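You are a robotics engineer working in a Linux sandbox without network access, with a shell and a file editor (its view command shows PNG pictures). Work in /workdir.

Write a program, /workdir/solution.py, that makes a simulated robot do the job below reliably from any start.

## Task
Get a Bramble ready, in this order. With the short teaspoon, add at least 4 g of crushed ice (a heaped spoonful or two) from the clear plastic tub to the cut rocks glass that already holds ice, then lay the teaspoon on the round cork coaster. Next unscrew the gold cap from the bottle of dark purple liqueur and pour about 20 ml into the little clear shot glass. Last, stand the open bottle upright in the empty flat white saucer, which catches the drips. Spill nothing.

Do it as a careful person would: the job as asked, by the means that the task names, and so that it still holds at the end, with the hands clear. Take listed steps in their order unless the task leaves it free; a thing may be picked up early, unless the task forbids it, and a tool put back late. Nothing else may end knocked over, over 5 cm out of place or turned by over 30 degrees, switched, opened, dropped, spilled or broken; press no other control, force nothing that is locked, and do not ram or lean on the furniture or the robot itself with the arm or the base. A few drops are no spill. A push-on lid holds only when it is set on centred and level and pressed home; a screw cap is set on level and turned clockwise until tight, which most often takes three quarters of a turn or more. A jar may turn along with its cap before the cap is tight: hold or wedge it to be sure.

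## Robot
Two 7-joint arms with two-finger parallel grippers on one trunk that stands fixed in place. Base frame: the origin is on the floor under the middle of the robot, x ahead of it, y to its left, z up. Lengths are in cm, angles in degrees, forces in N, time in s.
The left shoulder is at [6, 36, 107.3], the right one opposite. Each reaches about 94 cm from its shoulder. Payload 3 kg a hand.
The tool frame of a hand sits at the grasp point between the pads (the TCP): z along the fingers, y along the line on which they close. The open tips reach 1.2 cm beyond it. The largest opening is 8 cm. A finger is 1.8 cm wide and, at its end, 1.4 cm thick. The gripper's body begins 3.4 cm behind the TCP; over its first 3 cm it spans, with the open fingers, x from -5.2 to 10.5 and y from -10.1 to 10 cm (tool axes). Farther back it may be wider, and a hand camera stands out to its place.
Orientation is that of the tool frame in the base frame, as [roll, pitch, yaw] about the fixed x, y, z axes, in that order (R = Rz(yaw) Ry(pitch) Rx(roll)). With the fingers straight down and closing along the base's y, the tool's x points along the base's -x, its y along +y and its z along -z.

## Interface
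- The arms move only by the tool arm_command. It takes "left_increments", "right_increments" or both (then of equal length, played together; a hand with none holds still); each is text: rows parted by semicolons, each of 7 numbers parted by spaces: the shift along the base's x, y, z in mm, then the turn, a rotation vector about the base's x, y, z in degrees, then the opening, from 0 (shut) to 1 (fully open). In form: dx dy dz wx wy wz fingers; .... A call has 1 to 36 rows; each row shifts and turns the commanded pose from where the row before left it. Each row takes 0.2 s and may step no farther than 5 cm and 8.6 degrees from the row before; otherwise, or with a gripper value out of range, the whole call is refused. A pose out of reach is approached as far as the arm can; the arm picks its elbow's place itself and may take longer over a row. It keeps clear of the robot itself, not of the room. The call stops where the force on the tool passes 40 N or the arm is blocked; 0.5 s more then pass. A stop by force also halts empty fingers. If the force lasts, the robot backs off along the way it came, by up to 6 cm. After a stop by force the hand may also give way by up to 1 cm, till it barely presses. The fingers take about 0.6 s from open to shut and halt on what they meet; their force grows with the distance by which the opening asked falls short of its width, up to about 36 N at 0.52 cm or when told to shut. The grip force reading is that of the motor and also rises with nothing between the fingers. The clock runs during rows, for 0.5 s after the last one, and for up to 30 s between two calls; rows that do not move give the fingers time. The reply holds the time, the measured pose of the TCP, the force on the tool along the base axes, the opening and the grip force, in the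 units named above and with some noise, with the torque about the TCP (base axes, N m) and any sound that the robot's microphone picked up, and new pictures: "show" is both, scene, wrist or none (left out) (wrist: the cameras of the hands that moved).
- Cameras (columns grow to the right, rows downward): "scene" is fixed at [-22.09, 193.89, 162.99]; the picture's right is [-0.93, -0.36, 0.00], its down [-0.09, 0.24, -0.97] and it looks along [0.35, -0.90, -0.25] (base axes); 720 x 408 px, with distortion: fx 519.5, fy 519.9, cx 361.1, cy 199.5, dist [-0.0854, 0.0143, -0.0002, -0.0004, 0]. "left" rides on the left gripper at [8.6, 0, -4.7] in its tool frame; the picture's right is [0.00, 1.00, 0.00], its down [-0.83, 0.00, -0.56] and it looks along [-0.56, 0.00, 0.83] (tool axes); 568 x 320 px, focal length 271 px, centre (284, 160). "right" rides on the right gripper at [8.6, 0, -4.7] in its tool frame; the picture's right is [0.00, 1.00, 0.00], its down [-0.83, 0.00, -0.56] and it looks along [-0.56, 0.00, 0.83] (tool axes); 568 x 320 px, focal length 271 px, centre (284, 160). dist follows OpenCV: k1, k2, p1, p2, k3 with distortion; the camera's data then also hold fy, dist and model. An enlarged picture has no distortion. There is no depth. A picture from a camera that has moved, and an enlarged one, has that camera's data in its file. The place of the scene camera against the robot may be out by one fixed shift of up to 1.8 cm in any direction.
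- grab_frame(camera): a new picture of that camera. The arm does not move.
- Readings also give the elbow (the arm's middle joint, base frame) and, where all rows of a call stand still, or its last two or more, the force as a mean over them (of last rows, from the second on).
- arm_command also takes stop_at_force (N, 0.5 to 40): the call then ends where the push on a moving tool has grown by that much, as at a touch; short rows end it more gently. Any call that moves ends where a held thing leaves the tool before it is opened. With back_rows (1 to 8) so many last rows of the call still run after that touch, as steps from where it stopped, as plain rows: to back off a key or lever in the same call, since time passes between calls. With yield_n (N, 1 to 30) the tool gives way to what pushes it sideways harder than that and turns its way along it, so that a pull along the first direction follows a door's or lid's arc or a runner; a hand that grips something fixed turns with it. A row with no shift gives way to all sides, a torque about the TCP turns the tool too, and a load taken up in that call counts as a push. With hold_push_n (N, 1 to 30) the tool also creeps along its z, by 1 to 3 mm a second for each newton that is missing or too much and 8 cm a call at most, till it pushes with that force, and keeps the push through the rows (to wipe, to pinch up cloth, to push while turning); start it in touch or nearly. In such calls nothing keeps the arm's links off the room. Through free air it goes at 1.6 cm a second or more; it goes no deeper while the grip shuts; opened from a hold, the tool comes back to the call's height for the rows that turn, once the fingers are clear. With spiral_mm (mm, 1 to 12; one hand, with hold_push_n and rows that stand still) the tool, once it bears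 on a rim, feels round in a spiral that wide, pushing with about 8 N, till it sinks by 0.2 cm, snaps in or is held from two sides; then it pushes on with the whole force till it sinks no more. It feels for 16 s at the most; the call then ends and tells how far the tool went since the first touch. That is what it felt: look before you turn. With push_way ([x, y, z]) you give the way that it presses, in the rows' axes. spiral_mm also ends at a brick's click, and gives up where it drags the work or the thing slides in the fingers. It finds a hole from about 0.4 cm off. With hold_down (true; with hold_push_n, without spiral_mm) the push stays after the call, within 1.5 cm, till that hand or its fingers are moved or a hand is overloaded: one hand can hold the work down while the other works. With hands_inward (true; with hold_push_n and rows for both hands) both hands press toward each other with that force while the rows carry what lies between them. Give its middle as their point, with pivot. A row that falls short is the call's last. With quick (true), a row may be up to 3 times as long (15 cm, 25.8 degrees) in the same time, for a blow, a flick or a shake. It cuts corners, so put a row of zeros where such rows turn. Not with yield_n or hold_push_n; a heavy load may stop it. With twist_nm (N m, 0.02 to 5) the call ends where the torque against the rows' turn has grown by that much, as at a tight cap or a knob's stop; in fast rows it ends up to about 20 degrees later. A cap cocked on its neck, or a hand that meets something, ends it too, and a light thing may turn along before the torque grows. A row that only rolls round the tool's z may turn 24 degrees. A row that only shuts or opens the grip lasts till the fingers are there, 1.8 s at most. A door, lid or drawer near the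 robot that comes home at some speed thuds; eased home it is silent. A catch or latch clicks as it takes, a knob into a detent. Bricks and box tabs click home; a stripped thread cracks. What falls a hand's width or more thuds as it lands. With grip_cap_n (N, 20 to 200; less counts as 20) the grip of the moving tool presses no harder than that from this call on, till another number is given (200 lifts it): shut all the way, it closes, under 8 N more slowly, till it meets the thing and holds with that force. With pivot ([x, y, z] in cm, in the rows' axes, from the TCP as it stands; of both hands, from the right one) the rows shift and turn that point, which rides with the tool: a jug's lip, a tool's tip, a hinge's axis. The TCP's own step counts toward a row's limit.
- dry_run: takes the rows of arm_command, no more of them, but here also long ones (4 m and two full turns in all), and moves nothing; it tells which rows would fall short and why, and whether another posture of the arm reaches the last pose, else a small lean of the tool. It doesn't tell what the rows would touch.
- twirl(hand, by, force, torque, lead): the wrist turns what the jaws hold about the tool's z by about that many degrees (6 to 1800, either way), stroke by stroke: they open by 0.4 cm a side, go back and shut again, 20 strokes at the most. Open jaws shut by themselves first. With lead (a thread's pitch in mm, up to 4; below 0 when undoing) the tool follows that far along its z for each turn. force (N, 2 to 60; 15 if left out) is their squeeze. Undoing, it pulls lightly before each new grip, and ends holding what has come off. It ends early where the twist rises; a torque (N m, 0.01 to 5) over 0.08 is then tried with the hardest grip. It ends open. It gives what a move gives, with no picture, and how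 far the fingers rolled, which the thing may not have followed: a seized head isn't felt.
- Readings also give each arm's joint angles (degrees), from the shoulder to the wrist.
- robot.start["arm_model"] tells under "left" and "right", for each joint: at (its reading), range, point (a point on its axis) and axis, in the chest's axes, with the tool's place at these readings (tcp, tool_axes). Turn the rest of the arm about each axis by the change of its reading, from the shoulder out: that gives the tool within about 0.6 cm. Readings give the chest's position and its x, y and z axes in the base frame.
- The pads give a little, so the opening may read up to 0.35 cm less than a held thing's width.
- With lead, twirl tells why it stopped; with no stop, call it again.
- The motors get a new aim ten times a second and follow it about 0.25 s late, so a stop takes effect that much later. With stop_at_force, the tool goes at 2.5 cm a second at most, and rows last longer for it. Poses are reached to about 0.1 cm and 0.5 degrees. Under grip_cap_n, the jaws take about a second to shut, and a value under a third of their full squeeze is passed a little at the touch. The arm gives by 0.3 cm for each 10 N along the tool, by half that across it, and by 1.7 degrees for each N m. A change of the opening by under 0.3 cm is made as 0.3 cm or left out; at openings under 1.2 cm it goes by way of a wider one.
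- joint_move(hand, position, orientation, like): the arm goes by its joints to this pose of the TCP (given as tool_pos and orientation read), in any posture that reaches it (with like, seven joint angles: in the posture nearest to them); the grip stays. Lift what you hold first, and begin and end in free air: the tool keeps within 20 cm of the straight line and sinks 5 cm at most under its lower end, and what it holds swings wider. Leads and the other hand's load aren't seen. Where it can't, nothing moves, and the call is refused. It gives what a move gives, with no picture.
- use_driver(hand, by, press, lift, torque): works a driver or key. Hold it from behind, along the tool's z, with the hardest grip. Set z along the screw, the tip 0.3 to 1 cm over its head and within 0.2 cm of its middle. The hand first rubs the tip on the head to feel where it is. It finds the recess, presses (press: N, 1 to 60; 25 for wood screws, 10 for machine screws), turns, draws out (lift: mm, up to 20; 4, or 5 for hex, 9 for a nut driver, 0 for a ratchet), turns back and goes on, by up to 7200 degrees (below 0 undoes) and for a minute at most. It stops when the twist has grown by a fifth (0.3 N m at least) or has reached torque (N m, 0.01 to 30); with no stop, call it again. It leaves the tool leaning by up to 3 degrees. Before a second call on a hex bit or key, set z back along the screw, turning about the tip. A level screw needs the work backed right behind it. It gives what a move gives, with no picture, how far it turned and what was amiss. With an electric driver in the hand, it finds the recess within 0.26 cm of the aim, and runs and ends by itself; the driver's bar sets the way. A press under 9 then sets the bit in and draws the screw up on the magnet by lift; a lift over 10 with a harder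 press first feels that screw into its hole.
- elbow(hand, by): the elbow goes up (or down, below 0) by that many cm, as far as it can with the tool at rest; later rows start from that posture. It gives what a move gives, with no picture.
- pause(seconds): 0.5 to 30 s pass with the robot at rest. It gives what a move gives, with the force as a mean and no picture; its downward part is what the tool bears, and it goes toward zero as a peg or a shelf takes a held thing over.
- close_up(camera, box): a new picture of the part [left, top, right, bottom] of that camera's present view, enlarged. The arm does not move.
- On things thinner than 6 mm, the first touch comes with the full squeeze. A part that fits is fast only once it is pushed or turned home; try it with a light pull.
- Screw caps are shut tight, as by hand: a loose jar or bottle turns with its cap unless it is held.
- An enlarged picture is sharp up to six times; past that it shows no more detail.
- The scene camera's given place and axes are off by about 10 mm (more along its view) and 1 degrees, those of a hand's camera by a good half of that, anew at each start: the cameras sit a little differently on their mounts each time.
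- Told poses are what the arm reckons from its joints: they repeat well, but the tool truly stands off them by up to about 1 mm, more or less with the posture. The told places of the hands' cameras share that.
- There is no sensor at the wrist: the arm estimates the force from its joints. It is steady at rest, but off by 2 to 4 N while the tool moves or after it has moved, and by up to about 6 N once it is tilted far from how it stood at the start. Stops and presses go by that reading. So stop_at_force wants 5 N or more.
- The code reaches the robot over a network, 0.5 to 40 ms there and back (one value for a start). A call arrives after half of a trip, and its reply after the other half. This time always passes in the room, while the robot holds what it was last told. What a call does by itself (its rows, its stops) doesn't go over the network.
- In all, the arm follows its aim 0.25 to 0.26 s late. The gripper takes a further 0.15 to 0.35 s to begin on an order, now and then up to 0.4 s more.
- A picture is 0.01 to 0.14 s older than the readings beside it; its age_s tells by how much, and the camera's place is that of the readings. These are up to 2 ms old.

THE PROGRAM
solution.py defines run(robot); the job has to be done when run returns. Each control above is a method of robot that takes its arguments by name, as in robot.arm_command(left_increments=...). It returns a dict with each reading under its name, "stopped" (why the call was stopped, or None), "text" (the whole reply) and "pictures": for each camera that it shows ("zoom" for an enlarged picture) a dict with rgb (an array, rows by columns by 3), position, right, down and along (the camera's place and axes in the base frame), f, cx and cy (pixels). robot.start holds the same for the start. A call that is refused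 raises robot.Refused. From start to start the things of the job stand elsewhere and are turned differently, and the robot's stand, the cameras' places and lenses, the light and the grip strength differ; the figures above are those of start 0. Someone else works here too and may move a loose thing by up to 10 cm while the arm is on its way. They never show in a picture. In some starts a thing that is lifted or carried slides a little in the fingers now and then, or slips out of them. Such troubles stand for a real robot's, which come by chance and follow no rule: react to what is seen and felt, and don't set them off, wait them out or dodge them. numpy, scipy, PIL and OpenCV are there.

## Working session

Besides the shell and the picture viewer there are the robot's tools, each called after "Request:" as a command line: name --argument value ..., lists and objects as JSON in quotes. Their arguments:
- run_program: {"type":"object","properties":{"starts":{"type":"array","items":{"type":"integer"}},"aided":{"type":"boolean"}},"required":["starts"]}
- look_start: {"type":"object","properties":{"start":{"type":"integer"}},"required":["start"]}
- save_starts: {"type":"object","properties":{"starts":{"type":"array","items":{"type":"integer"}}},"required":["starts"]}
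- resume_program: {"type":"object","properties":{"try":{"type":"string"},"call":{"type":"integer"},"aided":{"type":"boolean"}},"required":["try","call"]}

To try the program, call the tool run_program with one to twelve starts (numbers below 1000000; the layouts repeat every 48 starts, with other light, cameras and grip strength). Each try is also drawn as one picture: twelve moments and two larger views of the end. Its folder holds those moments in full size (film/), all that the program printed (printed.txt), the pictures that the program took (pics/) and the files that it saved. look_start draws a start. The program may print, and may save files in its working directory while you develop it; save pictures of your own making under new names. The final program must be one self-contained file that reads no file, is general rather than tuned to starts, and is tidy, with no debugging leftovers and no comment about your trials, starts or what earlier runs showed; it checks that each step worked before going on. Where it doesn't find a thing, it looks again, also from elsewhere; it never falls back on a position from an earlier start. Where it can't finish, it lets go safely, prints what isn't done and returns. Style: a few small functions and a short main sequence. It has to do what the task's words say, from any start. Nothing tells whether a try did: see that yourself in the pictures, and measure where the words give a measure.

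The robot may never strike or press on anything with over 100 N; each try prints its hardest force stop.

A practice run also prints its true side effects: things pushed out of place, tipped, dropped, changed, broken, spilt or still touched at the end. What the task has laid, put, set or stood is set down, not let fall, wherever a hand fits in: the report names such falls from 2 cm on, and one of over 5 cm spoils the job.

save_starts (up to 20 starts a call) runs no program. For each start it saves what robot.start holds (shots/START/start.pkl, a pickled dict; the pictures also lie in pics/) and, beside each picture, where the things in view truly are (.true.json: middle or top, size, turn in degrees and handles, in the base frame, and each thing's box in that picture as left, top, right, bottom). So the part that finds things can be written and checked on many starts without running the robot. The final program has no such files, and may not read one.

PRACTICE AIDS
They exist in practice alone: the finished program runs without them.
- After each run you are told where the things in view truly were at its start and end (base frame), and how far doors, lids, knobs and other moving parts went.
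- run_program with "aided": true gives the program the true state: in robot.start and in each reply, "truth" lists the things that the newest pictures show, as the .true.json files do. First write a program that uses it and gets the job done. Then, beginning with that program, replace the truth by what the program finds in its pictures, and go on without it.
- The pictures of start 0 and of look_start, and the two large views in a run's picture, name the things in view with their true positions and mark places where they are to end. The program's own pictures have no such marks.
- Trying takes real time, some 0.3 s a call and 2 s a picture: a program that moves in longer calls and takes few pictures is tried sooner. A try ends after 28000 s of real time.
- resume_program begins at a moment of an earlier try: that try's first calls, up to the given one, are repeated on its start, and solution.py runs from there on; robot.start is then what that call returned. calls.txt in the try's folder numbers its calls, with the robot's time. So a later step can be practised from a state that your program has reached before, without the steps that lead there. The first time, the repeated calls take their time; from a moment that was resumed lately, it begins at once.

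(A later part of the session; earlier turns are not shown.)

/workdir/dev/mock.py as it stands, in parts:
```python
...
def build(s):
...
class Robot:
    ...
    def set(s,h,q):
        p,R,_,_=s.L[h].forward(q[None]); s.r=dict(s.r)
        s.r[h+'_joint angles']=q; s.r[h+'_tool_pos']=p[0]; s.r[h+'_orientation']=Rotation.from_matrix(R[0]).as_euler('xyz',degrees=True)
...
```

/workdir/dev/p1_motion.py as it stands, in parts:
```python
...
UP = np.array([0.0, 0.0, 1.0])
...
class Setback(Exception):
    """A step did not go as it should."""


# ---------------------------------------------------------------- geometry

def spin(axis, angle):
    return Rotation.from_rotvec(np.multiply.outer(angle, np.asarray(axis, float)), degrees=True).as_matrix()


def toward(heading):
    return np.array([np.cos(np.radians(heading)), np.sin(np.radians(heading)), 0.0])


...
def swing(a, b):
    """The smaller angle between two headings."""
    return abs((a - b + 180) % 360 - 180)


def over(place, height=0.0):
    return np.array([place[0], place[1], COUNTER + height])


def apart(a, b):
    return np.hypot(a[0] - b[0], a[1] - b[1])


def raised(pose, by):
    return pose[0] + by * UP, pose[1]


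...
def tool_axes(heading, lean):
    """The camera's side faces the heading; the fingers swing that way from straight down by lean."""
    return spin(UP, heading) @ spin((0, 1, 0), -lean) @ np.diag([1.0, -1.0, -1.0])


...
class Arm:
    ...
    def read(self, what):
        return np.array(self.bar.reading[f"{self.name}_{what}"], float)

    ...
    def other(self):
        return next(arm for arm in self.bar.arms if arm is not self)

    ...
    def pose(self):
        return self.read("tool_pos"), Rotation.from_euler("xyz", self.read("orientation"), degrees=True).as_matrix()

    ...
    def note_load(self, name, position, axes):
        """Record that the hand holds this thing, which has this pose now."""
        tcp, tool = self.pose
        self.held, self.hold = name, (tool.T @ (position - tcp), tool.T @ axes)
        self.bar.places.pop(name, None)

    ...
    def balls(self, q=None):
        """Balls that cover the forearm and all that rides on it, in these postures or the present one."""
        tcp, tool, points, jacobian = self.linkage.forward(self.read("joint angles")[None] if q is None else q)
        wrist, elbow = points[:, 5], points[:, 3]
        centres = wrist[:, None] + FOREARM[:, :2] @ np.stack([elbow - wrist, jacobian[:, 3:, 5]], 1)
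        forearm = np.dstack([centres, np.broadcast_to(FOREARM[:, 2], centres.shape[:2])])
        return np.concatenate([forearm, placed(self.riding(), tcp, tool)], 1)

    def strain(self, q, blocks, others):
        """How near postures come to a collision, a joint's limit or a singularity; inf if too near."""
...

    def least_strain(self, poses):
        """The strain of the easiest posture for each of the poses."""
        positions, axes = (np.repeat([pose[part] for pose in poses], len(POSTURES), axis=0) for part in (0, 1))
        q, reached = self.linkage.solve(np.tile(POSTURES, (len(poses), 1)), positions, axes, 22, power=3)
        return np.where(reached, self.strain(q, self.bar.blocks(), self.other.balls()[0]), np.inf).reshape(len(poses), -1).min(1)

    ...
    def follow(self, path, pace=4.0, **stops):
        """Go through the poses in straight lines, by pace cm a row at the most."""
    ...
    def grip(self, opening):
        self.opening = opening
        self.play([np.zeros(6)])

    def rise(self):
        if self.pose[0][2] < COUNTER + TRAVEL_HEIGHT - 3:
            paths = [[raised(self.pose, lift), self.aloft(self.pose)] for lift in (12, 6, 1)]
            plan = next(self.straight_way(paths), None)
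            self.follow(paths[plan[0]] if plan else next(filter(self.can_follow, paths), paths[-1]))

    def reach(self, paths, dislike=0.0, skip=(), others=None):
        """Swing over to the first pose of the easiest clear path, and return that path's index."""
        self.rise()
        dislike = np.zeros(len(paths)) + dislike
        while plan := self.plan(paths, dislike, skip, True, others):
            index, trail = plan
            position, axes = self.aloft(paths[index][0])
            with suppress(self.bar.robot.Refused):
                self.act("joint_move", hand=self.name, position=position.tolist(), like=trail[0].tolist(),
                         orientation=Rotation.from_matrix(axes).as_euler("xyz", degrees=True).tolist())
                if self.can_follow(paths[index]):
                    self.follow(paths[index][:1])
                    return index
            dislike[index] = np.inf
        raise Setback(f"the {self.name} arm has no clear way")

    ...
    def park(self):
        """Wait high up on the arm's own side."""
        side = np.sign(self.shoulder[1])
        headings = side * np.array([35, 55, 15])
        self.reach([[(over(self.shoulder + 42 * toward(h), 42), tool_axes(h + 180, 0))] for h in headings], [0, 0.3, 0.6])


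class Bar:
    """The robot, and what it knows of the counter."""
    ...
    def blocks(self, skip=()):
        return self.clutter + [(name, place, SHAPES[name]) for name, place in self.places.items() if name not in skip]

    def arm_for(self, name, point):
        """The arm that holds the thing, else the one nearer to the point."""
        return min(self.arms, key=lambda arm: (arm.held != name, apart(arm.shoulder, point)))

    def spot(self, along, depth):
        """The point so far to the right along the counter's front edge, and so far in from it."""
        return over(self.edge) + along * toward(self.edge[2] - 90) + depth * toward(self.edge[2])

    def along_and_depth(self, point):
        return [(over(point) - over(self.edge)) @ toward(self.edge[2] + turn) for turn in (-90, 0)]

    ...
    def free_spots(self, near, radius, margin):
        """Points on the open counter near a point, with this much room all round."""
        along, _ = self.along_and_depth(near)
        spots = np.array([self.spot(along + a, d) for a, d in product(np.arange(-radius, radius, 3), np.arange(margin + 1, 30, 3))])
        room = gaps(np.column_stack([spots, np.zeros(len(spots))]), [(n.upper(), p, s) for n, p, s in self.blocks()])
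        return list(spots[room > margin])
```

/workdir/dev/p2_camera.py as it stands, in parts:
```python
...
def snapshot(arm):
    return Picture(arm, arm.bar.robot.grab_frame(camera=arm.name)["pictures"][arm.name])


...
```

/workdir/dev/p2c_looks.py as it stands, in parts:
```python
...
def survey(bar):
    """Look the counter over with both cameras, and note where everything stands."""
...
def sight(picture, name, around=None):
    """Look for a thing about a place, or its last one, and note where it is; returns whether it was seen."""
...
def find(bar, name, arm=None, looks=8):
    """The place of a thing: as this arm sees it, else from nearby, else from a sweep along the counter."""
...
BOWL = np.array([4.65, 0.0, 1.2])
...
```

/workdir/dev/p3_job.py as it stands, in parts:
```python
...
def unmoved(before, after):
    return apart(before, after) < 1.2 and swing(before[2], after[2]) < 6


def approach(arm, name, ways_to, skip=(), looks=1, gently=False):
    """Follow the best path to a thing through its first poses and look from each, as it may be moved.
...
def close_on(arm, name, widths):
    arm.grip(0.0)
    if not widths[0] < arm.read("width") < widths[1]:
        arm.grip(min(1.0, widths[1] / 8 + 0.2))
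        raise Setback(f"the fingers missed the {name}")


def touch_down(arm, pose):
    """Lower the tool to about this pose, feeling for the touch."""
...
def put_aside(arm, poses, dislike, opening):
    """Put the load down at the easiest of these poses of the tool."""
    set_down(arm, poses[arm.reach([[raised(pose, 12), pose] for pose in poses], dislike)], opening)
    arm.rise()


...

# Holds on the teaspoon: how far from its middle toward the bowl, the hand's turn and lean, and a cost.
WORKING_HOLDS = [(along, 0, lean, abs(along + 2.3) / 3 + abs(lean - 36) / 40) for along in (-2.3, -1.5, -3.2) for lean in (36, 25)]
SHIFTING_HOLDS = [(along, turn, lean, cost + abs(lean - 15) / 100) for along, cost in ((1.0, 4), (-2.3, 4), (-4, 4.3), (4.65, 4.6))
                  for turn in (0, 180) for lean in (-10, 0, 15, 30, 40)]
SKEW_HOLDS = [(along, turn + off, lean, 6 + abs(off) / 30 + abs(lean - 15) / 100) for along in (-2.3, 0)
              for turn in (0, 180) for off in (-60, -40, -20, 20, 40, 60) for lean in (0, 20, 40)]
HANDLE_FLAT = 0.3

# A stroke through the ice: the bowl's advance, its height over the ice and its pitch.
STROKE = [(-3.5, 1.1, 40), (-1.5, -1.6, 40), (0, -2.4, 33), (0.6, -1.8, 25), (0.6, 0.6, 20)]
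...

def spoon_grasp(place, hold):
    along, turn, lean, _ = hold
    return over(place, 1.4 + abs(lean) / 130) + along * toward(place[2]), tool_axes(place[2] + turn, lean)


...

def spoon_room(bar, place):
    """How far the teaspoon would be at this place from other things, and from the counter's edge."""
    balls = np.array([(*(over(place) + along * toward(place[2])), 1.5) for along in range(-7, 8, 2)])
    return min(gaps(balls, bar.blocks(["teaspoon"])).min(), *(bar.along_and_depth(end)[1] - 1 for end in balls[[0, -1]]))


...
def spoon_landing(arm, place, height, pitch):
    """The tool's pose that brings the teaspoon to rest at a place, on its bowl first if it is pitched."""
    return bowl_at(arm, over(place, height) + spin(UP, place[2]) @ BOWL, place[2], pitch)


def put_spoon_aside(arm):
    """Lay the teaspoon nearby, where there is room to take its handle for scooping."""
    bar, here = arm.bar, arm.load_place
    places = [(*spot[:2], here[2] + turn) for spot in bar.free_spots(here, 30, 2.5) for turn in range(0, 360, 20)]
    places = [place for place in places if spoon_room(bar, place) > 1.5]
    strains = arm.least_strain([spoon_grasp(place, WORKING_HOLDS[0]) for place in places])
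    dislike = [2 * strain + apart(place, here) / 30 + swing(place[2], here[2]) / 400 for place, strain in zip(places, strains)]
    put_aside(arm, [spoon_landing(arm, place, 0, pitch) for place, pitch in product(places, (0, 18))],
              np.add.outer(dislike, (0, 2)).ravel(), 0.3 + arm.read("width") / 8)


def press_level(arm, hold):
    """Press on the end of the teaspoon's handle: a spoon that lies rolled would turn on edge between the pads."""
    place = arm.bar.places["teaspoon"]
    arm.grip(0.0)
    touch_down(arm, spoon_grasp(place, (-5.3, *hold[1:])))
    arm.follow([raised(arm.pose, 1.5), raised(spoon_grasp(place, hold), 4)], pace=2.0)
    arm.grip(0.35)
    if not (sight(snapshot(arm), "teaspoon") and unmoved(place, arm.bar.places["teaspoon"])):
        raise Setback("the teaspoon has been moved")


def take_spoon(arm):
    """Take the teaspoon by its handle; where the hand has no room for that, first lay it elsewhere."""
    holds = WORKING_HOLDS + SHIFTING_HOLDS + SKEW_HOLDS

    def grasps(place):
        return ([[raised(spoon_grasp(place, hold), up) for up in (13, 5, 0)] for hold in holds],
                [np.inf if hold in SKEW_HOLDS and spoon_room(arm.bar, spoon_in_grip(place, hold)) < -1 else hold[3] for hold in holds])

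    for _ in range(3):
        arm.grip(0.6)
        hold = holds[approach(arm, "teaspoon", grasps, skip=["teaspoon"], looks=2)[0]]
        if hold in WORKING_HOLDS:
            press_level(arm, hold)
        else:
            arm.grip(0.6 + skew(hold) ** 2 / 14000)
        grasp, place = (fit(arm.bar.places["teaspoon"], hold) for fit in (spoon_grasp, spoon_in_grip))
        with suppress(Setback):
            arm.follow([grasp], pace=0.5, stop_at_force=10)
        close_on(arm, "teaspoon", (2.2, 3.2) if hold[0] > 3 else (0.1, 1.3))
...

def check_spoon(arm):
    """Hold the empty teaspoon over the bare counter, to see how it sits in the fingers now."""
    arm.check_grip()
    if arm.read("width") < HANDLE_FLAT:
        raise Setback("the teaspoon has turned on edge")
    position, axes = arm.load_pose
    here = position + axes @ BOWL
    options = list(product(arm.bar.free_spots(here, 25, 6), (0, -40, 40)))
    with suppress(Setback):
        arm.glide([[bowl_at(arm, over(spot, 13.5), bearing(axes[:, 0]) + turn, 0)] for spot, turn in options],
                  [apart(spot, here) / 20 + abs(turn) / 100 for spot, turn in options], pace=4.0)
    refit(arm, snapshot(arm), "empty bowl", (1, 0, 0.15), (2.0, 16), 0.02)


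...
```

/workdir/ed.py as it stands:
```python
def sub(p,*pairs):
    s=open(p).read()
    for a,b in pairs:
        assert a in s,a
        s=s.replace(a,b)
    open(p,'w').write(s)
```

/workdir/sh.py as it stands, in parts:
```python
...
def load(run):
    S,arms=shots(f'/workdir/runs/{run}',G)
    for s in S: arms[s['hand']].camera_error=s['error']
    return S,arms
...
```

Request:
run_program --starts '[11,10,12,14]' --aided true

```text
start 11: the program ran to its end; ended at 137 s after 127 calls; force stops 0; side effects: none; picture: runs/027_start11/film.png
truly, at the start (base frame, cm): teaspoon middle [53.0, 10.8, 90.7], turned 109.0 degrees; ice tub middle [72.0, 20.0, 94.3], turned 90.0 degrees; cut rocks glass middle [68.2, -4.4, 94.8], turned 164.0 degrees; spare coaster middle [59.9, 36.7, 90.3], turned 90.0 degrees; blackberry liqueur bottle middle [70.3, -19.1, 101.1], turned 57.0 degrees; shot glass middle [57.6, -12.5, 93.0], turned 145.0 degrees; lemon slice dish middle [64.1, -35.6, 90.9], turned -118.0 degrees; lid middle [70.3, -19.1, 111.6], turned 57.0 degrees
truly, at the end (base frame, cm): teaspoon middle [57.0, 17.7, 90.7], turned 90.0 degrees; ice tub middle [72.0, 20.0, 94.3], turned 90.0 degrees; cut rocks glass middle [68.2, -4.4, 94.8], turned 164.0 degrees; spare coaster middle [59.9, 36.7, 90.3], turned 90.0 degrees; blackberry liqueur bottle middle [70.3, -19.1, 101.1], turned 57.0 degrees; shot glass middle [57.6, -12.5, 93.0], turned 145.0 degrees; lemon slice dish middle [64.1, -35.6, 90.9], turned -118.0 degrees; lid middle [70.3, -19.1, 111.6], turned 57.0 degrees; stemmed bell jigger middle [93.5, 32.3, 97.3], turned 90.0 degrees; bar mat middle [93.8, 13.0, 90.5], turned 90.0 degrees; berry bowl middle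 [85.5, 46.5, 92.4], turned 90.0 degrees; ice scoop middle [97.3, 17.8, 93.3], turned -96.0 degrees
37
(-2.3, 0, 15) want [ 52.9  11.  108.7] before [53.  10.8 90.7] 109/0 closed [53.  10.8 90.7] 109/2 0.62 lifted [ 53.   11.  103.8] 109/2 aim [52.3 11.1 89. ] laid [52.4 10.7 90.7] 89/3 [52.2 10.3 87.5]
(-2.3, 60, 20) the left arm has no clear way
(-2.3, -60, 20) the left arm has no clear way
(0, 40, 20) the left arm has no clear way
(0, -60, 0) the left arm has no clear way
(-4, 0, 0) the left arm has no clear way

start 10: the program ran to its end; ended at 278 s after 185 calls; force stops 1, the hardest at 40 N; side effects: none; picture: runs/027_start10/film.png
truly, at the start (base frame, cm): teaspoon middle [59.3, 21.4, 90.7], turned -121.0 degrees; ice tub middle [77.0, 25.0, 94.3], turned 90.0 degrees; cut rocks glass middle [75.9, 6.5, 94.8], turned -127.0 degrees; spare coaster middle [61.7, 39.7, 90.3], turned -66.0 degrees; blackberry liqueur bottle middle [78.9, -35.7, 101.1], turned -19.0 degrees; shot glass middle [70.3, -11.4, 93.0], turned -82.0 degrees; lemon slice dish middle [60.3, -46.3, 90.9], turned 109.0 degrees; lid middle [78.9, -35.7, 111.6], turned -19.0 degrees
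truly, at the end (base frame, cm): teaspoon middle [60.5, 16.5, 90.7], turned 72.0 degrees; ice tub middle [77.0, 25.0, 94.3], turned 90.0 degrees; cut rocks glass middle [75.9, 6.5, 94.8], turned -127.0 degrees; spare coaster middle [61.7, 39.7, 90.3], turned -66.0 degrees; blackberry liqueur bottle middle [78.9, -35.7, 101.1], turned -19.0 degrees; shot glass middle [70.3, -11.4, 93.0], turned -82.0 degrees; lemon slice dish middle [60.3, -46.3, 90.9], turned 109.0 degrees
40
(-2.3, 180, 15) want [  59.4   21.6 -119.5] before [59.3 21.4 90.7] -121/0 closed [59.3 21.4 90.8] -120/1 0.64 lifted [ 59.2  21.5 103.6] -120/1 aim [60.6 18.6 60.2] laid [60.8 18.8 90.7] 60/0 [60.6 18.8 59.4]
(-2.3, 120, 0) want [61.8 17.  -2. ] before [60.8 18.8 90.7] 60/0 closed [61.8 16.9 90.6] -6/155 0.61 lifted [ 61.7  16.8 103.7] -6/155 aim [60.5 16.9 58.2] laid [61.8 16.  90.7] 41/18 [61.8 15.9 37.3]
(-2.3, 60, 40) want [59.8 17.  99.5] before [61.8 16.  90.7] 41/18 closed [60.1 17.  91. ] 89/86 0.19 lifted [ 60.   17.1 103.8] 89/87 aim [60.6 17.  79. ] laid [61.9 16.6 90.7] 61/18 [61.8 16.6 56.7]
(0, -40, 40) want [61.9 16.4 18.8] before [61.9 16.6 90.7] 61/18 closed [62.1 16.8 91.3] 28/96 0.22 lifted [ 62.   16.8 104.1] 27/95 aim [60.5 16.4 58.4] laid [60.4 17.  90.7] 84/18 [60.4 16.7 81.5]
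(0, 60, 20) want [ 60.4  17.1 140.7] before [60.4 17.  90.7] 84/18 closed [61.1 16.2 91.3] 148/92 0.22 lifted [ 61.1  16.1 104.3] 148/92 aim [60.6 17.  60.8] laid [59.6 16.6 90.7] 71/18 [59.5 16.8 69.4]
(-4, 0, 30) want [59.6 16.2 68.7] before [59.6 16.6 90.7] 71/18 closed [59.6 16.6 90.7] 71/17 0.7 lifted [ 59.5  16.5 103.8] 72/17 aim [60.5 16.1 69.1] laid [60.5 16.5 90.7] 72/18 [60.4 16.3 67. ]

start 12: the program crashed; ended at 166 s after 129 calls; force stops 0; side effects: teaspoon was dropped, not set down; teaspoon was let fall 13 cm into its place; picture: runs/027_start12/film.png
truly, at the start (base frame, cm): teaspoon middle [59.4, 31.9, 90.7], turned 123.0 degrees; ice tub middle [75.0, 29.9, 94.3], turned -91.0 degrees; cut rocks glass middle [73.6, 12.6, 94.8], turned 88.0 degrees; spare coaster middle [63.3, 49.9, 90.3], turned -19.0 degrees; blackberry liqueur bottle middle [79.4, -18.3, 101.1], turned 15.0 degrees; shot glass middle [64.4, 2.5, 93.0], turned 134.0 degrees; lemon slice dish middle [65.2, -40.6, 90.9], turned -1.0 degrees; lid middle [79.4, -18.3, 111.6], turned 15.0 degrees; steel shaker middle [94.5, -22.5, 99.8], turned 90.0 degrees; spirit measure middle [89.5, -12.5, 95.4], turned 90.0 degrees; bar spoon middle [86.6, -29.5, 91.4], turned 91.0 degrees
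truly, at the end (base frame, cm): teaspoon middle [76.6, 59.6, 90.7], turned 80.0 degrees; ice tub middle [75.0, 29.9, 94.3], turned -91.0 degrees; cut rocks glass middle [73.6, 12.6, 94.8], turned 88.0 degrees; spare coaster middle [63.3, 49.9, 90.3], turned -19.0 degrees; blackberry liqueur bottle middle [79.4, -18.3, 101.1], turned 15.0 degrees; shot glass middle [64.4, 2.5, 93.0], turned 134.0 degrees; lemon slice dish middle [65.2, -40.6, 90.9], turned -1.0 degrees; blackberry middle [90.5, 59.3, 92.4], turned 150.0 degrees; berry bowl middle [90.5, 56.5, 92.4], turned 90.0 degrees
truly, parts that move: right glass cupboard door turns from 0 (shut) to 108 (open) degrees: 0 at the start, 0 to 0 on the way, 0 at the end
.3 56.3 90.7] 104/14 2.65 lifted [ 73.3  56.4 102.7] 105/104 (4.65, 0, 15) the left arm did not get there: stopped in row 1 (left hand): the held thing left the tool; the commanded pose is now the measured one
Traceback (most recent call last):
  File "solution.py", line 1408, in run
    put_spoon_aside(arm); print('aim',np.array(bar.places['teaspoon']),end=' '); find(bar,'teaspoon',arm); arm.act('pause',seconds=.5); r=robot.grab_frame(camera='left'); bar.reading['truth']=r['truth']; print('laid',truth(arm),np.array(bar.places['teaspoon']))
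    ~~~~~~~~~~~~~~~^^^^^
  File "solution.py", line 977, in put_spoon_aside
    put_aside(arm, [spoon_landing(arm, place, 0, pitch) for place, pitch in product(places, (0, 18))],
    ~~~~~~~~~^^^^^^^^^^^^^^^^^^^^^^^^^^^^^^^^^^^^^^^^^^^^^^^^^^^^^^^^^^^^^^^^^^^^^^^^^^^^^^^^^^^^^^^^^
  File "solution.py", line 917, in put_aside
    set_down(arm, poses[arm.reach([[raised(pose, 12), pose] for pose in poses], dislike)], opening)
                        ~~~~~~~~~^^^^^^^^^^^^^^^^^^^^^^^^^^^^^^^^^^^^^^^^^^^^^^^^^^^^^^^
  File "solution.py", line 362, in reach
    self.rise()
    ~~~~~~~~~^^
  File "solution.py", line 358, in rise
    self.follow(paths[plan[0]] if plan else next(filter(self.can_follow, paths), paths[-1]))
    ~~~~~~~~~~~^^^^^^^^^^^^^^^^^^^^^^^^^^^^^^^^^^^^^^^^^^^^^^^^^^^^^^^^^^^^^^^^^^^^^^^^^^^^^
  File "solution.py", line 348, in follow
    raise Setback(f"the {self.name} arm did not get there: {stopped or 'it fell short'}")
<run_path>.Setback: the left arm did not get there: stopped in row 1 (left hand): the held thing left the tool; the commanded pose is now the measured one

During handling of the above exception, another exception occurred:

Traceback (most recent call last):
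  File "solution.py", line 1410, in run
    print((along,sk,lean),e); arm.held=None; arm.grip(.6); arm.rise(); find(bar,'teaspoon')
                                                                       ~~~~^^^^^^^^^^^^^^^^
  File "solution.py", line 791, in find
    last, heading = bar.places[name], None
                    ~~~~~~~~~~^^^^^^
KeyError: 'teaspoon'

start 14: the program ran to its end; ended at 169 s after 134 calls; force stops 0; side effects: none; picture: runs/027_start14/film.png
truly, at the start (base frame, cm): teaspoon middle [54.2, 17.9, 90.7], turned -149.0 degrees; ice tub middle [72.0, 30.0, 94.3], turned 90.0 degrees; cut rocks glass middle [70.3, 12.7, 94.8], turned 104.0 degrees; spare coaster middle [55.9, 33.9, 90.3], turned -44.0 degrees; blackberry liqueur bottle middle [67.8, -3.3, 101.1], turned -110.0 degrees; shot glass middle [58.1, 7.4, 93.0], turned -139.0 degrees; lemon slice dish middle [60.7, -27.5, 90.9], turned -27.0 degrees; lid middle [67.8, -3.3, 111.6], turned -110.0 degrees; steel shaker middle [89.5, -22.5, 99.8], turned 90.0 degrees; bar spoon middle [81.6, -29.5, 91.4], turned 91.0 degrees; spirit measure middle [84.5, -12.5, 95.4], turned 90.0 degrees
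truly, at the end (base frame, cm): teaspoon middle [60.6, -3.0, 90.7], turned -113.0 degrees; ice tub middle [72.0, 30.0, 94.3], turned 90.0 degrees; cut rocks glass middle [70.3, 12.7, 94.8], turned 104.0 degrees; spare coaster middle [55.9, 33.9, 90.3], turned -44.0 degrees; blackberry liqueur bottle middle [67.8, -3.3, 101.1], turned -110.0 degrees; shot glass middle [58.1, 7.4, 93.0], turned -139.0 degrees; lemon slice dish middle [60.7, -27.5, 90.9], turned -27.0 degrees; lid middle [67.8, -3.3, 111.6], turned -110.0 degrees; bar spoon middle [81.6, -29.5, 91.4], turned 91.0 degrees; spirit measure middle [84.5, -12.5, 95.4], turned 90.0 degrees; steel shaker middle [89.5, -22.5, 99.8], turned 90.0 degrees; bar mat middle [94.8, -22.3, 90.5], turned 90.0 degrees
34
(-2.3, 0, 15) want [  54.2   17.8 -149. ] before [54.2 17.9 90.7] -149/0 closed [54.2 17.8 90.7] -149/1 0.63 lifted [ 54.1  17.9 103.8] -150/2 aim [ 51.8  18.  -89.6] laid [51.9 18.1 90.7] -90/0 [ 51.7  18.  -88.9]
(-2.3, 220, 40) want [ 53.2  17.9 -53.2] before [51.9 18.1 90.7] -90/0 closed [52.5 18.2 91.1] -68/80 0.3 lifted [ 52.5  18.2 103.9] -68/79 aim [ 52.2  -6.2 -93. ] laid [51.6 -5.  90.7] -113/13 [  51.5   -4.9 -108.9]
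(-2.3, -40, 0) the left arm has no clear way
(-2.3, 60, 0) the left arm has no clear way
(-2.3, -60, 40) the left arm has no clear way
(0, -20, 0) the left arm has no clear way
```

```bash
cd /workdir && head -9 runs/027_start12/printed.txt | cut -c1-250; grep -n -i "stop" runs/027_start10/calls.txt | head
```

```text
50
(-2.3, 0, 15) the left arm has no clear way
(-4, 0, 15) the left arm has no clear way
(-4, 0, -10) the left arm has no clear way
(4.65, 20, 15) want [ 60.9  32.8 143.8] before [59.4 31.9 90.7] 123/0 closed [59.8 32.3 90.7] 130/1 2.83 lifted [ 59.8  32.2 103.8] 130/1 aim [ 72.5  53.7 123.6] laid [71.6 53.7 90.7] 113/0 [ 71.7  53.9 111.4]
(4.65, -20, 15) want [70.2 53.  94.3] before [71.6 53.7 90.7] 113/0 closed [71.4 53.5 90.7] 110/2 2.81 lifted [ 71.1  53.4 103.5] 106/6 aim [72.6 55.9 94.3] laid [73.3 56.3 90.7] 105/13 [ 73.4  56.4 106.5]
(4.65, 0, 15) want [ 73.3  56.1 103.6] before [73.3 56.3 90.7] 105/13 closed [73.3 56.3 90.7] 104/14 2.65 lifted [ 73.3  56.4 102.7] 105/104 (4.65, 0, 15) the left arm did not get there: stopped in row 1 (left hand): the held thing left the tool; the
Traceback (most recent call last):
  File "solution.py", line 1408, in run
```

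```bash
cd /workdir && cat > dev/e12.py <<'EOF'

def truth(arm,name='teaspoon'):
    t=[t for t in arm.bar.robot.grab_frame(camera=arm.name)['truth'] if t['name']==name]
    return '%s %.0f/%.0f'%(np.array(t[0]['centre']),t[0]['yaw'],t[0]['tilt']) if t else None
def run(robot):
    np.set_printoptions(precision=1,suppress=True)
    bar=Bar(robot); survey(bar); arm=bar.arms[0]; arm.other.park()
    for kind,lean in [('drag',0),('push',0),('drag',36),('push',36),('drag',-20),('push',20),('drag',20)]:
        try:
            arm.grip(0.0); p0=bar.places['teaspoon']
            def depth_ok(pl): return min(bar.along_and_depth(over(pl)+s*toward(pl[2]))[1] for s in (-7,7))>3 and spoon_room(bar,pl)>1
            if kind=='drag':
                opts=[(t,h) for t in (90,-90,60,-60,120,-120) for h in range(0,360,30)]
                def ways(p):
                    P=[];D=[]
                    for t,h in opts:
                        g=spoon_grasp(p,(-5.3,t,lean,0)); e=(g[0]+4*toward(p[2]+h),g[1]); P.append([raised(g,13),raised(g,5),g,e])
                        D.append(abs(abs(t)-90)/60+abs(h%180-90)/60 if depth_ok((*(over(p)+4*toward(p[2]+h))[:2],p[2])) else np.inf)
                    return P,D
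            else:
                opts=[(t,a) for t in (90,-90,60,-60,120,-120) for a in (35,-35)]
                def ways(p):
                    P=[];D=[]; b=over(p)+4.65*toward(p[2])
                    for t,a in opts:
                        A=tool_axes(p[2]+t,lean); at=lambda ang,off:(b-7.5*toward(p[2]+ang)+off*np.sign(a)*toward(p[2]+ang+90)+(1.4+abs(lean)/130)*UP,A)
                        g=at(0,2.2); P.append([raised(g,13),raised(g,5),g,at(a/2,1.3),at(a,1.3)])
                        D.append(abs(abs(t)-90)/60 if depth_ok((*(b-4.65*toward(p[2]+a))[:2],p[2]+a)) else np.inf)
                    return P,D
            i,path=approach(arm,'teaspoon',ways,skip=['teaspoon'],looks=2); t0=truth(arm)
            if kind=='drag':
                touch_down(arm,path[2]); z=arm.pose[0][2]; arm.follow([raised(arm.pose,-.2)]); f=arm.read('contact_force'); d=path[3][0]-path[2][0]
                arm.follow([(arm.pose[0]+d,arm.pose[1])],pace=.5,stop_at_force=25); note='z %.2f'%(z-path[2][0][2]),f,arm.read('contact_force'),'d',d
            else:
                arm.follow(path[2:],pace=.5,stop_at_force=10); note=()
            arm.follow([raised(arm.pose,13)],pace=2); print(kind,lean,opts[i],*note,t0,'->',truth(arm)); find(bar,'teaspoon',arm)
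        except Setback as e:
            print(kind,lean,e); arm.rise(); find(bar,'teaspoon')
EOF
cat dev/p1_motion.py dev/p2_camera.py dev/p2b_vision.py dev/p2c_looks.py dev/p3_job.py dev/e12.py > solution.py; python3 -c "import ast;ast.parse(open('solution.py').read())"
```

```text
(no output)
```

Request:
run_program --starts '[11,10,12,17]' --aided true

```text
start 11: the program ran to its end; ended at 204 s after 159 calls; force stops 0; side effects: none; picture: runs/028_start11/film.png
truly, at the start (base frame, cm): teaspoon middle [53.0, 10.8, 90.7], turned 109.0 degrees; ice tub middle [72.0, 20.0, 94.3], turned 90.0 degrees; cut rocks glass middle [68.2, -4.4, 94.8], turned 164.0 degrees; spare coaster middle [59.9, 36.7, 90.3], turned 90.0 degrees; blackberry liqueur bottle middle [70.3, -19.1, 101.1], turned 57.0 degrees; shot glass middle [57.6, -12.5, 93.0], turned 145.0 degrees; lemon slice dish middle [64.1, -35.6, 90.9], turned -118.0 degrees; lid middle [70.3, -19.1, 111.6], turned 57.0 degrees
truly, at the end (base frame, cm): teaspoon middle [57.3, 7.9, 90.7], turned 107.0 degrees; ice tub middle [72.0, 20.0, 94.3], turned 90.0 degrees; cut rocks glass middle [68.2, -4.4, 94.8], turned 164.0 degrees; spare coaster middle [59.9, 36.7, 90.3], turned 90.0 degrees; blackberry liqueur bottle middle [70.3, -19.1, 101.1], turned 57.0 degrees; shot glass middle [57.6, -12.5, 93.0], turned 145.0 degrees; lemon slice dish middle [64.1, -35.6, 90.9], turned -118.0 degrees; lid middle [70.3, -19.1, 111.6], turned 57.0 degrees; spirit measure middle [84.5, -22.5, 95.4], turned 90.0 degrees; bar mat middle [93.8, 13.0, 90.5], turned 90.0 degrees; ice scoop middle [97.3, 17.8, 93.3], turned -96.0 degrees
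drag 0 (60, 90) z 0.22 [-0.9 -2.8  5.9] [ 2.5 -3.1  6.1] d [-3.9 -1.   0. ] [59.6  8.9 90.7] 108/13 -> [56.9  8.1 90.7] 96/0
push 0 (90, 35) [56.9  8.1 90.7] 96/0 -> [60.1  9.2 90.7] 131/18
drag 36 the left arm has no clear way
push 36 (-120, -35) [60.1  9.2 90.7] 131/18 -> [57.5  7.8 90.7] 104/18
drag -20 (90, 90) z 0.08 [-0.7 -1.4  4.6] [-0.6 -1.5  4.6] d [-3.9 -0.9  0. ] [57.5  7.8 90.7] 104/18 -> [53.6  7.  90.7] 103/13
push 20 the left arm has no clear way
drag 20 (-90, 270) z 0.11 [-0.5 -2.9  5.9] [-4.  -2.2  4.9] d [3.9 1.  0. ] [53.6  7.  90.7] 103/13 -> [57.3  7.9 90.7] 107/0

start 10: the program ran to its end; ended at 204 s after 160 calls; force stops 0; side effects: none; picture: runs/028_start10/film.png
truly, at the start (base frame, cm): teaspoon middle [59.3, 21.4, 90.7], turned -121.0 degrees; ice tub middle [77.0, 25.0, 94.3], turned 90.0 degrees; cut rocks glass middle [75.9, 6.5, 94.8], turned -127.0 degrees; spare coaster middle [61.7, 39.7, 90.3], turned -66.0 degrees; blackberry liqueur bottle middle [78.9, -35.7, 101.1], turned -19.0 degrees; shot glass middle [70.3, -11.4, 93.0], turned -82.0 degrees; lemon slice dish middle [60.3, -46.3, 90.9], turned 109.0 degrees; lid middle [78.9, -35.7, 111.6], turned -19.0 degrees
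truly, at the end (base frame, cm): teaspoon middle [60.6, 6.5, 90.7], turned -113.0 degrees; ice tub middle [77.0, 25.0, 94.3], turned 90.0 degrees; cut rocks glass middle [75.9, 6.5, 94.8], turned -127.0 degrees; spare coaster middle [61.7, 39.7, 90.3], turned -66.0 degrees; blackberry liqueur bottle middle [78.9, -35.7, 101.1], turned -19.0 degrees; shot glass middle [70.3, -11.4, 93.0], turned -82.0 degrees; lemon slice dish middle [60.3, -46.3, 90.9], turned 109.0 degrees; bar mat middle [98.8, 18.0, 90.5], turned 90.0 degrees; spirit measure middle [89.5, -17.5, 95.4], turned 90.0 degrees; ice scoop middle [102.3, 22.9, 93.3], turned -96.0 degrees; stemmed bell jigger middle [98.5, 37.3, 97.3], turned 90.0 degrees
drag 0 (-60, 60) z 0.27 [0.8 1.7 5.3] [0.3 1.  4.6] d [ 1.6 -3.7  0. ] [60.  13.8 90.7] -123/18 -> [61.7 10.  90.7] -123/5
push 0 (-60, 35) [61.7 10.  90.7] -123/5 -> [58.9 11.  90.7] -90/18
drag 36 (90, 90) z 0.22 [ 0.  -0.4  5.5] [-1.8 -0.4  6.3] d [ 4. -0.  0.] [58.9 11.  90.7] -90/18 -> [62.9 10.8 90.7] -91/0
push 36 the left arm has no clear way
drag -20 (-90, 270) z -0.00 [0.  1.6 4.6] [ 0.5 -0.2  6.3] d [-4.  -0.1  0. ] [62.9 10.8 90.7] -91/0 -> [59.1 10.7 90.7] -87/18
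push 20 (-90, -35) [59.1 10.7 90.7] -87/18 -> [62.3 10.1 90.7] -114/13
drag 20 (90, 0) z 0.31 [0.1 0.5 5.8] [0.1 1.5 4.8] d [-1.6 -3.7  0. ] [62.3 10.1 90.7] -114/13 -> [60.6  6.5 90.7] -113/18

start 12: the program ran to its end; ended at 165 s after 133 calls; force stops 0; side effects: none; picture: runs/028_start12/film.png
truly, at the start (base frame, cm): teaspoon middle [59.4, 31.9, 90.7], turned 123.0 degrees; ice tub middle [75.0, 29.9, 94.3], turned -91.0 degrees; cut rocks glass middle [73.6, 12.6, 94.8], turned 88.0 degrees; spare coaster middle [63.3, 49.9, 90.3], turned -19.0 degrees; blackberry liqueur bottle middle [79.4, -18.3, 101.1], turned 15.0 degrees; shot glass middle [64.4, 2.5, 93.0], turned 134.0 degrees; lemon slice dish middle [65.2, -40.6, 90.9], turned -1.0 degrees; lid middle [79.4, -18.3, 111.6], turned 15.0 degrees; steel shaker middle [94.5, -22.5, 99.8], turned 90.0 degrees; spirit measure middle [89.5, -12.5, 95.4], turned 90.0 degrees; bar spoon middle [86.6, -29.5, 91.4], turned 91.0 degrees
truly, at the end (base frame, cm): teaspoon middle [62.0, 34.6, 90.7], turned 100.0 degrees; ice tub middle [75.0, 29.9, 94.3], turned -91.0 degrees; cut rocks glass middle [73.6, 12.6, 94.8], turned 88.0 degrees; spare coaster middle [63.3, 49.9, 90.3], turned -19.0 degrees; blackberry liqueur bottle middle [79.4, -18.3, 101.1], turned 15.0 degrees; shot glass middle [64.4, 2.5, 93.0], turned 134.0 degrees; lemon slice dish middle [65.2, -40.6, 90.9], turned -1.0 degrees; blackberry middle [88.1, 55.1, 92.4], turned -72.0 degrees; blackberry middle [90.5, 53.7, 92.4], turned -30.0 degrees; blackberry middle [88.1, 57.9, 92.4], turned -141.0 degrees; blackberry middle [90.5, 56.5, 92.4], turned 150.0 degrees; stemmed bell jigger middle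 [98.5, 42.3, 97.3], turned 90.0 degrees; berry bowl middle [90.5, 56.5, 92.4], turned 90.0 degrees; blackberry middle [90.5, 59.3, 92.4], turned 150.0 degrees
drag 0 the left arm has no clear way
push 0 the left arm has no clear way
drag 36 (-120, 300) z 0.10 [0.7 0.9 5.5] [-0.6  0.1  5.6] d [1.8 3.6 0. ] [59.4 31.9 90.7] 123/0 -> [61.1 35.5 90.7] 123/0
push 36 (-120, -35) [61.1 35.5 90.7] 123/0 -> [58.3 34.4 90.7] 98/18
drag -20 (90, 270) z 0.22 [0.4 1.2 5.3] [-1.4  1.1  4.4] d [4.  0.3 0. ] [58.3 34.4 90.7] 98/18 -> [62.  34.6 90.7] 100/0
push 20 the left arm has no clear way
drag 20 the left arm has no clear way

start 17: the program ran to its end; ended at 115 s after 98 calls; force stops 0; side effects: none; picture: runs/028_start17/film.png
truly, at the start (base frame, cm): teaspoon middle [56.3, 23.3, 90.7], turned 146.0 degrees; ice tub middle [72.0, 30.0, 94.3], turned 90.0 degrees; cut rocks glass middle [71.6, 9.8, 94.8], turned 155.0 degrees; spare coaster middle [62.3, 47.4, 90.3], turned 82.0 degrees; blackberry liqueur bottle middle [56.8, -7.1, 101.1], turned 87.0 degrees; shot glass middle [57.7, 6.0, 93.0], turned -129.0 degrees; lemon slice dish middle [60.8, -23.8, 90.9], turned -10.0 degrees; lid middle [56.8, -7.1, 111.6], turned 87.0 degrees
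truly, at the end (base frame, cm): teaspoon middle [59.6, 21.3, 90.7], turned 146.0 degrees; ice tub middle [72.0, 30.0, 94.3], turned 90.0 degrees; cut rocks glass middle [71.6, 9.8, 94.8], turned 155.0 degrees; spare coaster middle [62.3, 47.4, 90.3], turned 82.0 degrees; blackberry liqueur bottle middle [56.8, -7.1, 101.1], turned 87.0 degrees; shot glass middle [57.7, 6.0, 93.0], turned -129.0 degrees; lemon slice dish middle [60.8, -23.8, 90.9], turned -10.0 degrees; lid middle [56.8, -7.1, 111.6], turned 87.0 degrees; bar mat middle [93.8, 23.0, 90.5], turned 90.0 degrees; stemmed bell jigger middle [93.5, 42.3, 97.3], turned 90.0 degrees; ice scoop middle [97.3, 27.9, 93.3], turned -96.0 degrees; lemon half middle [58.0, -70.0, 94.0], turned 140.0 degrees; blackberry middle [83.1, 55.1, 92.4], turned -72.0 degrees; blackberry middle [85.5, 53.7, 92.4], turned -30.0 degrees; spirit measure middle [84.5, -12.5, 95.4], turned 90.0 degrees
drag 0 the left arm has no clear way
push 0 the left arm has no clear way
drag 36 (-120, 180) z 0.11 [1.6 0.8 4. ] [-0.4  2.6  5. ] d [ 3.3 -2.2  0. ] [56.3 23.3 90.7] 146/0 -> [59.6 21.3 90.7] 146/5
push 36 the left arm has no clear way
drag -20 the left arm has no clear way
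push 20 the left arm has no clear way
drag 20 the left arm has no clear way
```

```bash
cd /workdir && python3 - <<'EOF'
import re
from ed import sub
s=open('dev/p3_job.py').read()
a=s.index('# Holds on the teaspoon'); b=s.index('# A stroke through the ice')
s=s[:a]+'''# Holds on the teaspoon: how far from its middle toward the bowl, the hand's turn and lean, and a cost.
WORKING_HOLDS = [(along, 0, lean, abs(along + 2.3) / 3 + abs(lean - 36) / 40) for along in (-2.3, -1.5, -3.2) for lean in (36, 25)]
SHIFTING_HOLDS = [(along, turn, lean, 4 + abs(lean - 15) / 100)
                  for along in (1.0, -2.3, -3.8) for turn in (0, 180) for lean in (-10, 0, 15, 30, 40)]
HANDLE_END, HANDLE_FLAT = -5.3, 0.3

'''+s[b:]
a=s.index('def spoon_grasp'); b=s.index('def spoon_room')
s=s[:a]+'''def on_spoon(place, along, turn, lean):
    """The tool's pose that has the fingertips just clear of the counter, so far along the teaspoon."""
    return over(place, 1.4 + abs(lean) / 130) + along * toward(place[2]), tool_axes(place[2] + turn, lean)


def way_to_spoon(place, hold):
    """The path down to the end of the teaspoon's handle, and on to the hold."""
    grasp = on_spoon(place, *hold[:3])
    return [raised(grasp, 13), raised(grasp, 5), on_spoon(place, HANDLE_END, *hold[1:3]), grasp]


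def hold_costs(arm, places, holds):
    """For each place of the teaspoon, how awkward the easiest of these holds would be."""
    strains = arm.least_strain([pose for place, hold in product(places, holds) for pose in way_to_spoon(place, hold)[2:]], ["teaspoon"])
    return (strains.reshape(len(places), len(holds), 2).sum(2) + [hold[3] for hold in holds]).min(1)


'''+s[b:]
a=s.index('def put_spoon_aside'); b=s.index('def check_spoon')
s=s[:a]+'''def put_spoon_aside(arm):
    """Lay the teaspoon nearby, where there is room to take its handle for scooping."""
    bar, here = arm.bar, arm.load_place
    places = [(*spot[:2], here[2] + turn) for spot in bar.free_spots(here, 30, 2.5) for turn in range(0, 360, 20)]
    places = [place for place in places if spoon_room(bar, place) > 2]
    dislike = hold_costs(arm, places, WORKING_HOLDS[:1]) + [apart(place, here) / 30 + swing(place[2], here[2]) / 400 for place in places]
    put_aside(arm, [spoon_landing(arm, place, 0, pitch) for place, pitch in product(places, (0, 18))],
              np.add.outer(dislike, (0, 2)).ravel(), 0.35)


def drag_spoon(arm):
    """Draw the teaspoon along the counter under the fingertips, to where it lies more in the open."""
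    bar, here = arm.bar, np.array(arm.bar.places["teaspoon"])
    shifts = np.array([distance * toward(heading) for distance, heading in product((2, 4, 6, 9, 12), range(0, 360, 20))])
    clear = [spoon_room(bar, here + shift) > 1.5 and spoon_room(bar, here + shift / 2) > 0 for shift in shifts]
    costs = np.where(clear, hold_costs(arm, here + shifts, WORKING_HOLDS[:1] + SHIFTING_HOLDS[2::5]), np.inf) + np.hypot(*shifts.T[:2]) / 10
    options = list(product(np.argsort(costs)[:8], range(0, 360, 30), (36, 20, 0, -20)))

    def drags(place):
        ways = [way_to_spoon(place, (HANDLE_END, turn, lean)) for _, turn, lean in options]
        return ([[*way[:3], (way[3][0] + shifts[best], way[3][1])] for way, (best, *_) in zip(ways, options)],
                [costs[best] for best, *_ in options])

    arm.grip(0.0)
    index, path = approach(arm, "teaspoon", drags, skip=["teaspoon"], looks=2)
    touch_down(arm, path[2])
    (position, axes), shift = raised(arm.pose, -0.2), shifts[options[index][0]]
    arm.follow([(position, axes), (position + shift, axes)], pace=0.5, stop_at_force=25)
    arm.follow([raised(arm.pose, 13)], pace=2.0)
    bar.places["teaspoon"] = tuple(bar.places["teaspoon"] + shift)
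    find(bar, "teaspoon", arm)


def press_level(arm, path):
    """Press on the end of the teaspoon's handle: a spoon that lies rolled would turn on edge between the pads."""
    place = arm.bar.places["teaspoon"]
    arm.grip(0.0)
    touch_down(arm, path[2])
    arm.follow([raised(arm.pose, 1.5), path[1]], pace=2.0)
    arm.grip(0.35)
    if not (sight(snapshot(arm), "teaspoon") and unmoved(place, arm.bar.places["teaspoon"])):
        raise Setback("the teaspoon has been moved")


def take_spoon(arm):
    """Take the teaspoon by its handle; where the hand has no room for that, first move it elsewhere."""
    holds = WORKING_HOLDS + SHIFTING_HOLDS

    def grasps(place):
        return [way_to_spoon(place, hold) for hold in holds], [hold[3] for hold in holds]

    for _ in range(4):
        arm.grip(0.6)
        try:
            index, path = approach(arm, "teaspoon", grasps, skip=["teaspoon"], looks=2)
        except NoWay:
            drag_spoon(arm)
            continue
        press_level(arm, path)
        place = arm.bar.places["teaspoon"]
        above, *_, grasp = way_to_spoon(place, holds[index])
        with suppress(Setback):
            arm.follow([grasp], pace=0.5, stop_at_force=10)
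        close_on(arm, "teaspoon", (0.1, 1.3))
        arm.note_load("teaspoon", over(place), spin(UP, place[2]))
        arm.follow([above], pace=2.0)
        if index < len(WORKING_HOLDS):
            return
        put_spoon_aside(arm)
    raise Setback("there is no room to take the teaspoon's handle")


'''+s[b:]
open('dev/p3_job.py','w').write(s)
sub('dev/p1_motion.py',
('''    """A step did not go as it should."""
''','''    """A step did not go as it should."""


class NoWay(Setback):
    """None of the paths in question is clear."""
'''),
('def least_strain(self, poses):','def least_strain(self, poses, skip):'),
('self.strain(q, self.bar.blocks(), self.other.balls()[0])','self.strain(q, self.bar.blocks(skip), self.other.balls()[0])'))
s=open('dev/p1_motion.py').read().replace('raise Setback(f"the {self.name} arm has no clear way")','raise NoWay(f"the {self.name} arm has no clear way")'); open('dev/p1_motion.py','w').write(s)
EOF
cat > t71.py <<'EOF'
"""take_spoon for displaced spoons in the mock"""
import sys; sys.path.insert(0,'/workdir/dev')
import mock, numpy as np, collections, pickle, time
O=pickle.load(open('v/h%s.pkl'%sys.argv[1],'rb')); C=collections.Counter(); F=[]; T=[]
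hard=[o for o in O if not {'work','s1','s-2.3'}&set(o[2])][::int(sys.argv[2])]
if len(sys.argv)>3: hard=[(k,None,0) for k in range(int(sys.argv[1]),32,2)]
for k,p,_ in hard:
    G=mock.build(k); r=mock.Robot(k,G); bar=G['Bar'](r); G['survey'](bar); arm=bar.arm_for('teaspoon',bar.places['tub']); arm.other.park()
    if p: bar.places['teaspoon']=p
    seq=[]
    for n in('drag_spoon','put_spoon_aside'):
        def w(a,f=G[n],n=n): seq.append(n[0]); return f(a)
        G[n]=w
    t=time.process_time()
    try: G['take_spoon'](arm); C[''.join(seq)]+=1
    except G['Setback'] as e: F.append((k,p and [round(v) for v in p],''.join(seq),str(e)[-12:]))
    T.append(time.process_time()-t)
print(C,F,'cpu max %.0f mean %.0f'%(max(T),np.mean(T)))
EOF
export OMP_NUM_THREADS=1 OPENBLAS_NUM_THREADS=1; (python3 t71.py 0 1 o & python3 t71.py 1 1 o; wait); (timeout 450 python3 t71.py 0 2 & timeout 450 python3 t71.py 1 2; wait)
```

```text
Counter({'': 10, 'p': 5, 'd': 1}) [] cpu max 5 mean 2
Counter({'p': 8, '': 5, 'd': 1, 'dp': 1}) [(26, None, 'd', 'no clear way')] cpu max 8 mean 3
Counter({'d': 11, 'dp': 6, 'p': 1}) [(6, [54, 26, 118], 'd', 'no clear way'), (8, [44, -37, -165], 'd', 'no clear way'), (10, [62, 27, -113], 'd', 'no clear way'), (14, [55, 11, -143], 'd', 'no clear way'), (16, [58, 19, -183], 'd', 'no clear way'), (22, [60, 23, -118], 'd', 'no clear way'), (26, [61, 18, 108], 'd', 'no clear way'), (26, [61, 21, 110], 'd', 'no clear way')] cpu max 9 mean 5
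Counter({'d': 26, 'dp': 1}) [(1, [57, 22, 138], 'd', 'no clear way'), (9, [64, 39, 137], 'd', 'no clear way'), (17, [63, 19, 148], 'd', 'no clear way')] cpu max 9 mean 4
```

```bash
cd /workdir && python3 - <<'EOF'
from ed import sub
sub('dev/p3_job.py',
('''    options = list(product(np.argsort(costs)[:8], range(0, 360, 30), (36, 20, 0, -20)))

    def drags(place):
        ways = [way_to_spoon(place, (HANDLE_END, turn, lean)) for _, turn, lean in options]
        return ([[*way[:3], (way[3][0] + shifts[best], way[3][1])] for way, (best, *_) in zip(ways, options)],
                [costs[best] for best, *_ in options])
''','''    options = list(product(np.argsort(costs)[:8], (HANDLE_END, BOWL[0]), range(0, 360, 30), (36, 20, 0, -20)))

    def drags(place):
        presses = [(raised(on_spoon(place, along, turn, lean), 0.9 * (along > 0)), shifts[best]) for best, along, turn, lean in options]
        return ([[raised(press, 13), raised(press, 5), press, (press[0] + shift, press[1])] for press, shift in presses],
                [costs[best] + (along > 0) for best, along, *_ in options])
'''))
EOF
export OMP_NUM_THREADS=1 OPENBLAS_NUM_THREADS=1; (python3 t71.py 0 1 o & python3 t71.py 1 1 o; wait); (timeout 450 python3 t71.py 0 2 & timeout 450 python3 t71.py 1 2; wait)
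cat > dev/e12.py <<'EOF'

def truth(arm,name='teaspoon'):
    t=[t for t in arm.bar.robot.grab_frame(camera=arm.name)['truth'] if t['name']==name]
    return '%s %.0f/%.0f'%(np.array(t[0]['centre']),t[0]['yaw'],t[0]['tilt']) if t else None
def run(robot):
    np.set_printoptions(precision=1,suppress=True)
    bar=Bar(robot); survey(bar); arm=bar.arms[0]; arm.other.park(); n=0
    for along,lean,turns in [(4.65,0,(90,-90)),(4.65,36,(90,-90,60,-60)),(4.65,20,(0,180,30,-30,150,-150)),(4.65,-20,(60,-60,120,-120,90,-90)),(4.65,36,(0,180,30,-30,150,-150)),(-2.3,20,(90,-90,60,-60,120,-120)),(1,36,(90,-90,60,-60,120,-120))]:
        try:
            arm.grip(0.0)
            def depth_ok(pl): return min(bar.along_and_depth(over(pl)+s*toward(pl[2]))[1] for s in (-7,7))>3 and spoon_room(bar,pl)>1
            opts=[(t,h) for t in turns for h in range(0,360,30)]
            def ways(p):
                P=[];D=[]
                for t,h in opts:
                    g=raised(on_spoon(p,along,t,lean),.9 if along>0 else .6); e=(g[0]+4*toward(p[2]+h),g[1]); P.append([raised(g,13),raised(g,5),g,e])
                    D.append(abs(h%180-90)/60 if depth_ok((*(over(p)+4*toward(p[2]+h))[:2],p[2])) else np.inf)
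                return P,D
            i,path=approach(arm,'teaspoon',ways,skip=['teaspoon'],looks=2); t0=truth(arm)
            touch_down(arm,path[2]); z=arm.pose[0][2]; arm.follow([raised(arm.pose,-.2)]); f=arm.read('contact_force'); d=path[3][0]-path[2][0]; t1=truth(arm)
            arm.follow([(arm.pose[0]+d,arm.pose[1])],pace=.5,stop_at_force=25); note='z %.2f'%(z-path[2][0][2]),f[2],arm.read('contact_force')[2],'d',d[:2]
            arm.follow([raised(arm.pose,13)],pace=2); print(along,lean,opts[i],*note,t0,t1[-7:],'->',truth(arm)); find(bar,'teaspoon',arm)
        except Setback as e:
            print(along,lean,str(e)[-20:]); arm.rise(); find(bar,'teaspoon')
EOF
cat dev/p1_motion.py dev/p2_camera.py dev/p2b_vision.py dev/p2c_looks.py dev/p3_job.py dev/e12.py > solution.py; python3 -c "import ast;ast.parse(open('solution.py').read())"
```

```text
Counter({'': 10, 'p': 5, 'd': 1}) [] cpu max 5 mean 2
Counter({'p': 8, '': 5, 'd': 1, 'dp': 1}) [(26, None, 'd', 'no clear way')] cpu max 9 mean 3
Counter({'d': 11, 'dp': 9, 'p': 1}) [(8, [44, -37, -165], 'd', 'no clear way'), (10, [62, 27, -113], 'd', 'no clear way'), (14, [55, 11, -143], 'd', 'no clear way'), (16, [58, 19, -183], 'd', 'no clear way'), (22, [60, 23, -118], 'd', 'no clear way')] cpu max 9 mean 5
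Counter({'d': 26, 'dp': 1}) [(1, [57, 22, 138], 'd', 'no clear way'), (9, [64, 39, 137], 'd', 'no clear way'), (17, [63, 19, 148], 'd', 'no clear way')] cpu max 9 mean 5
```

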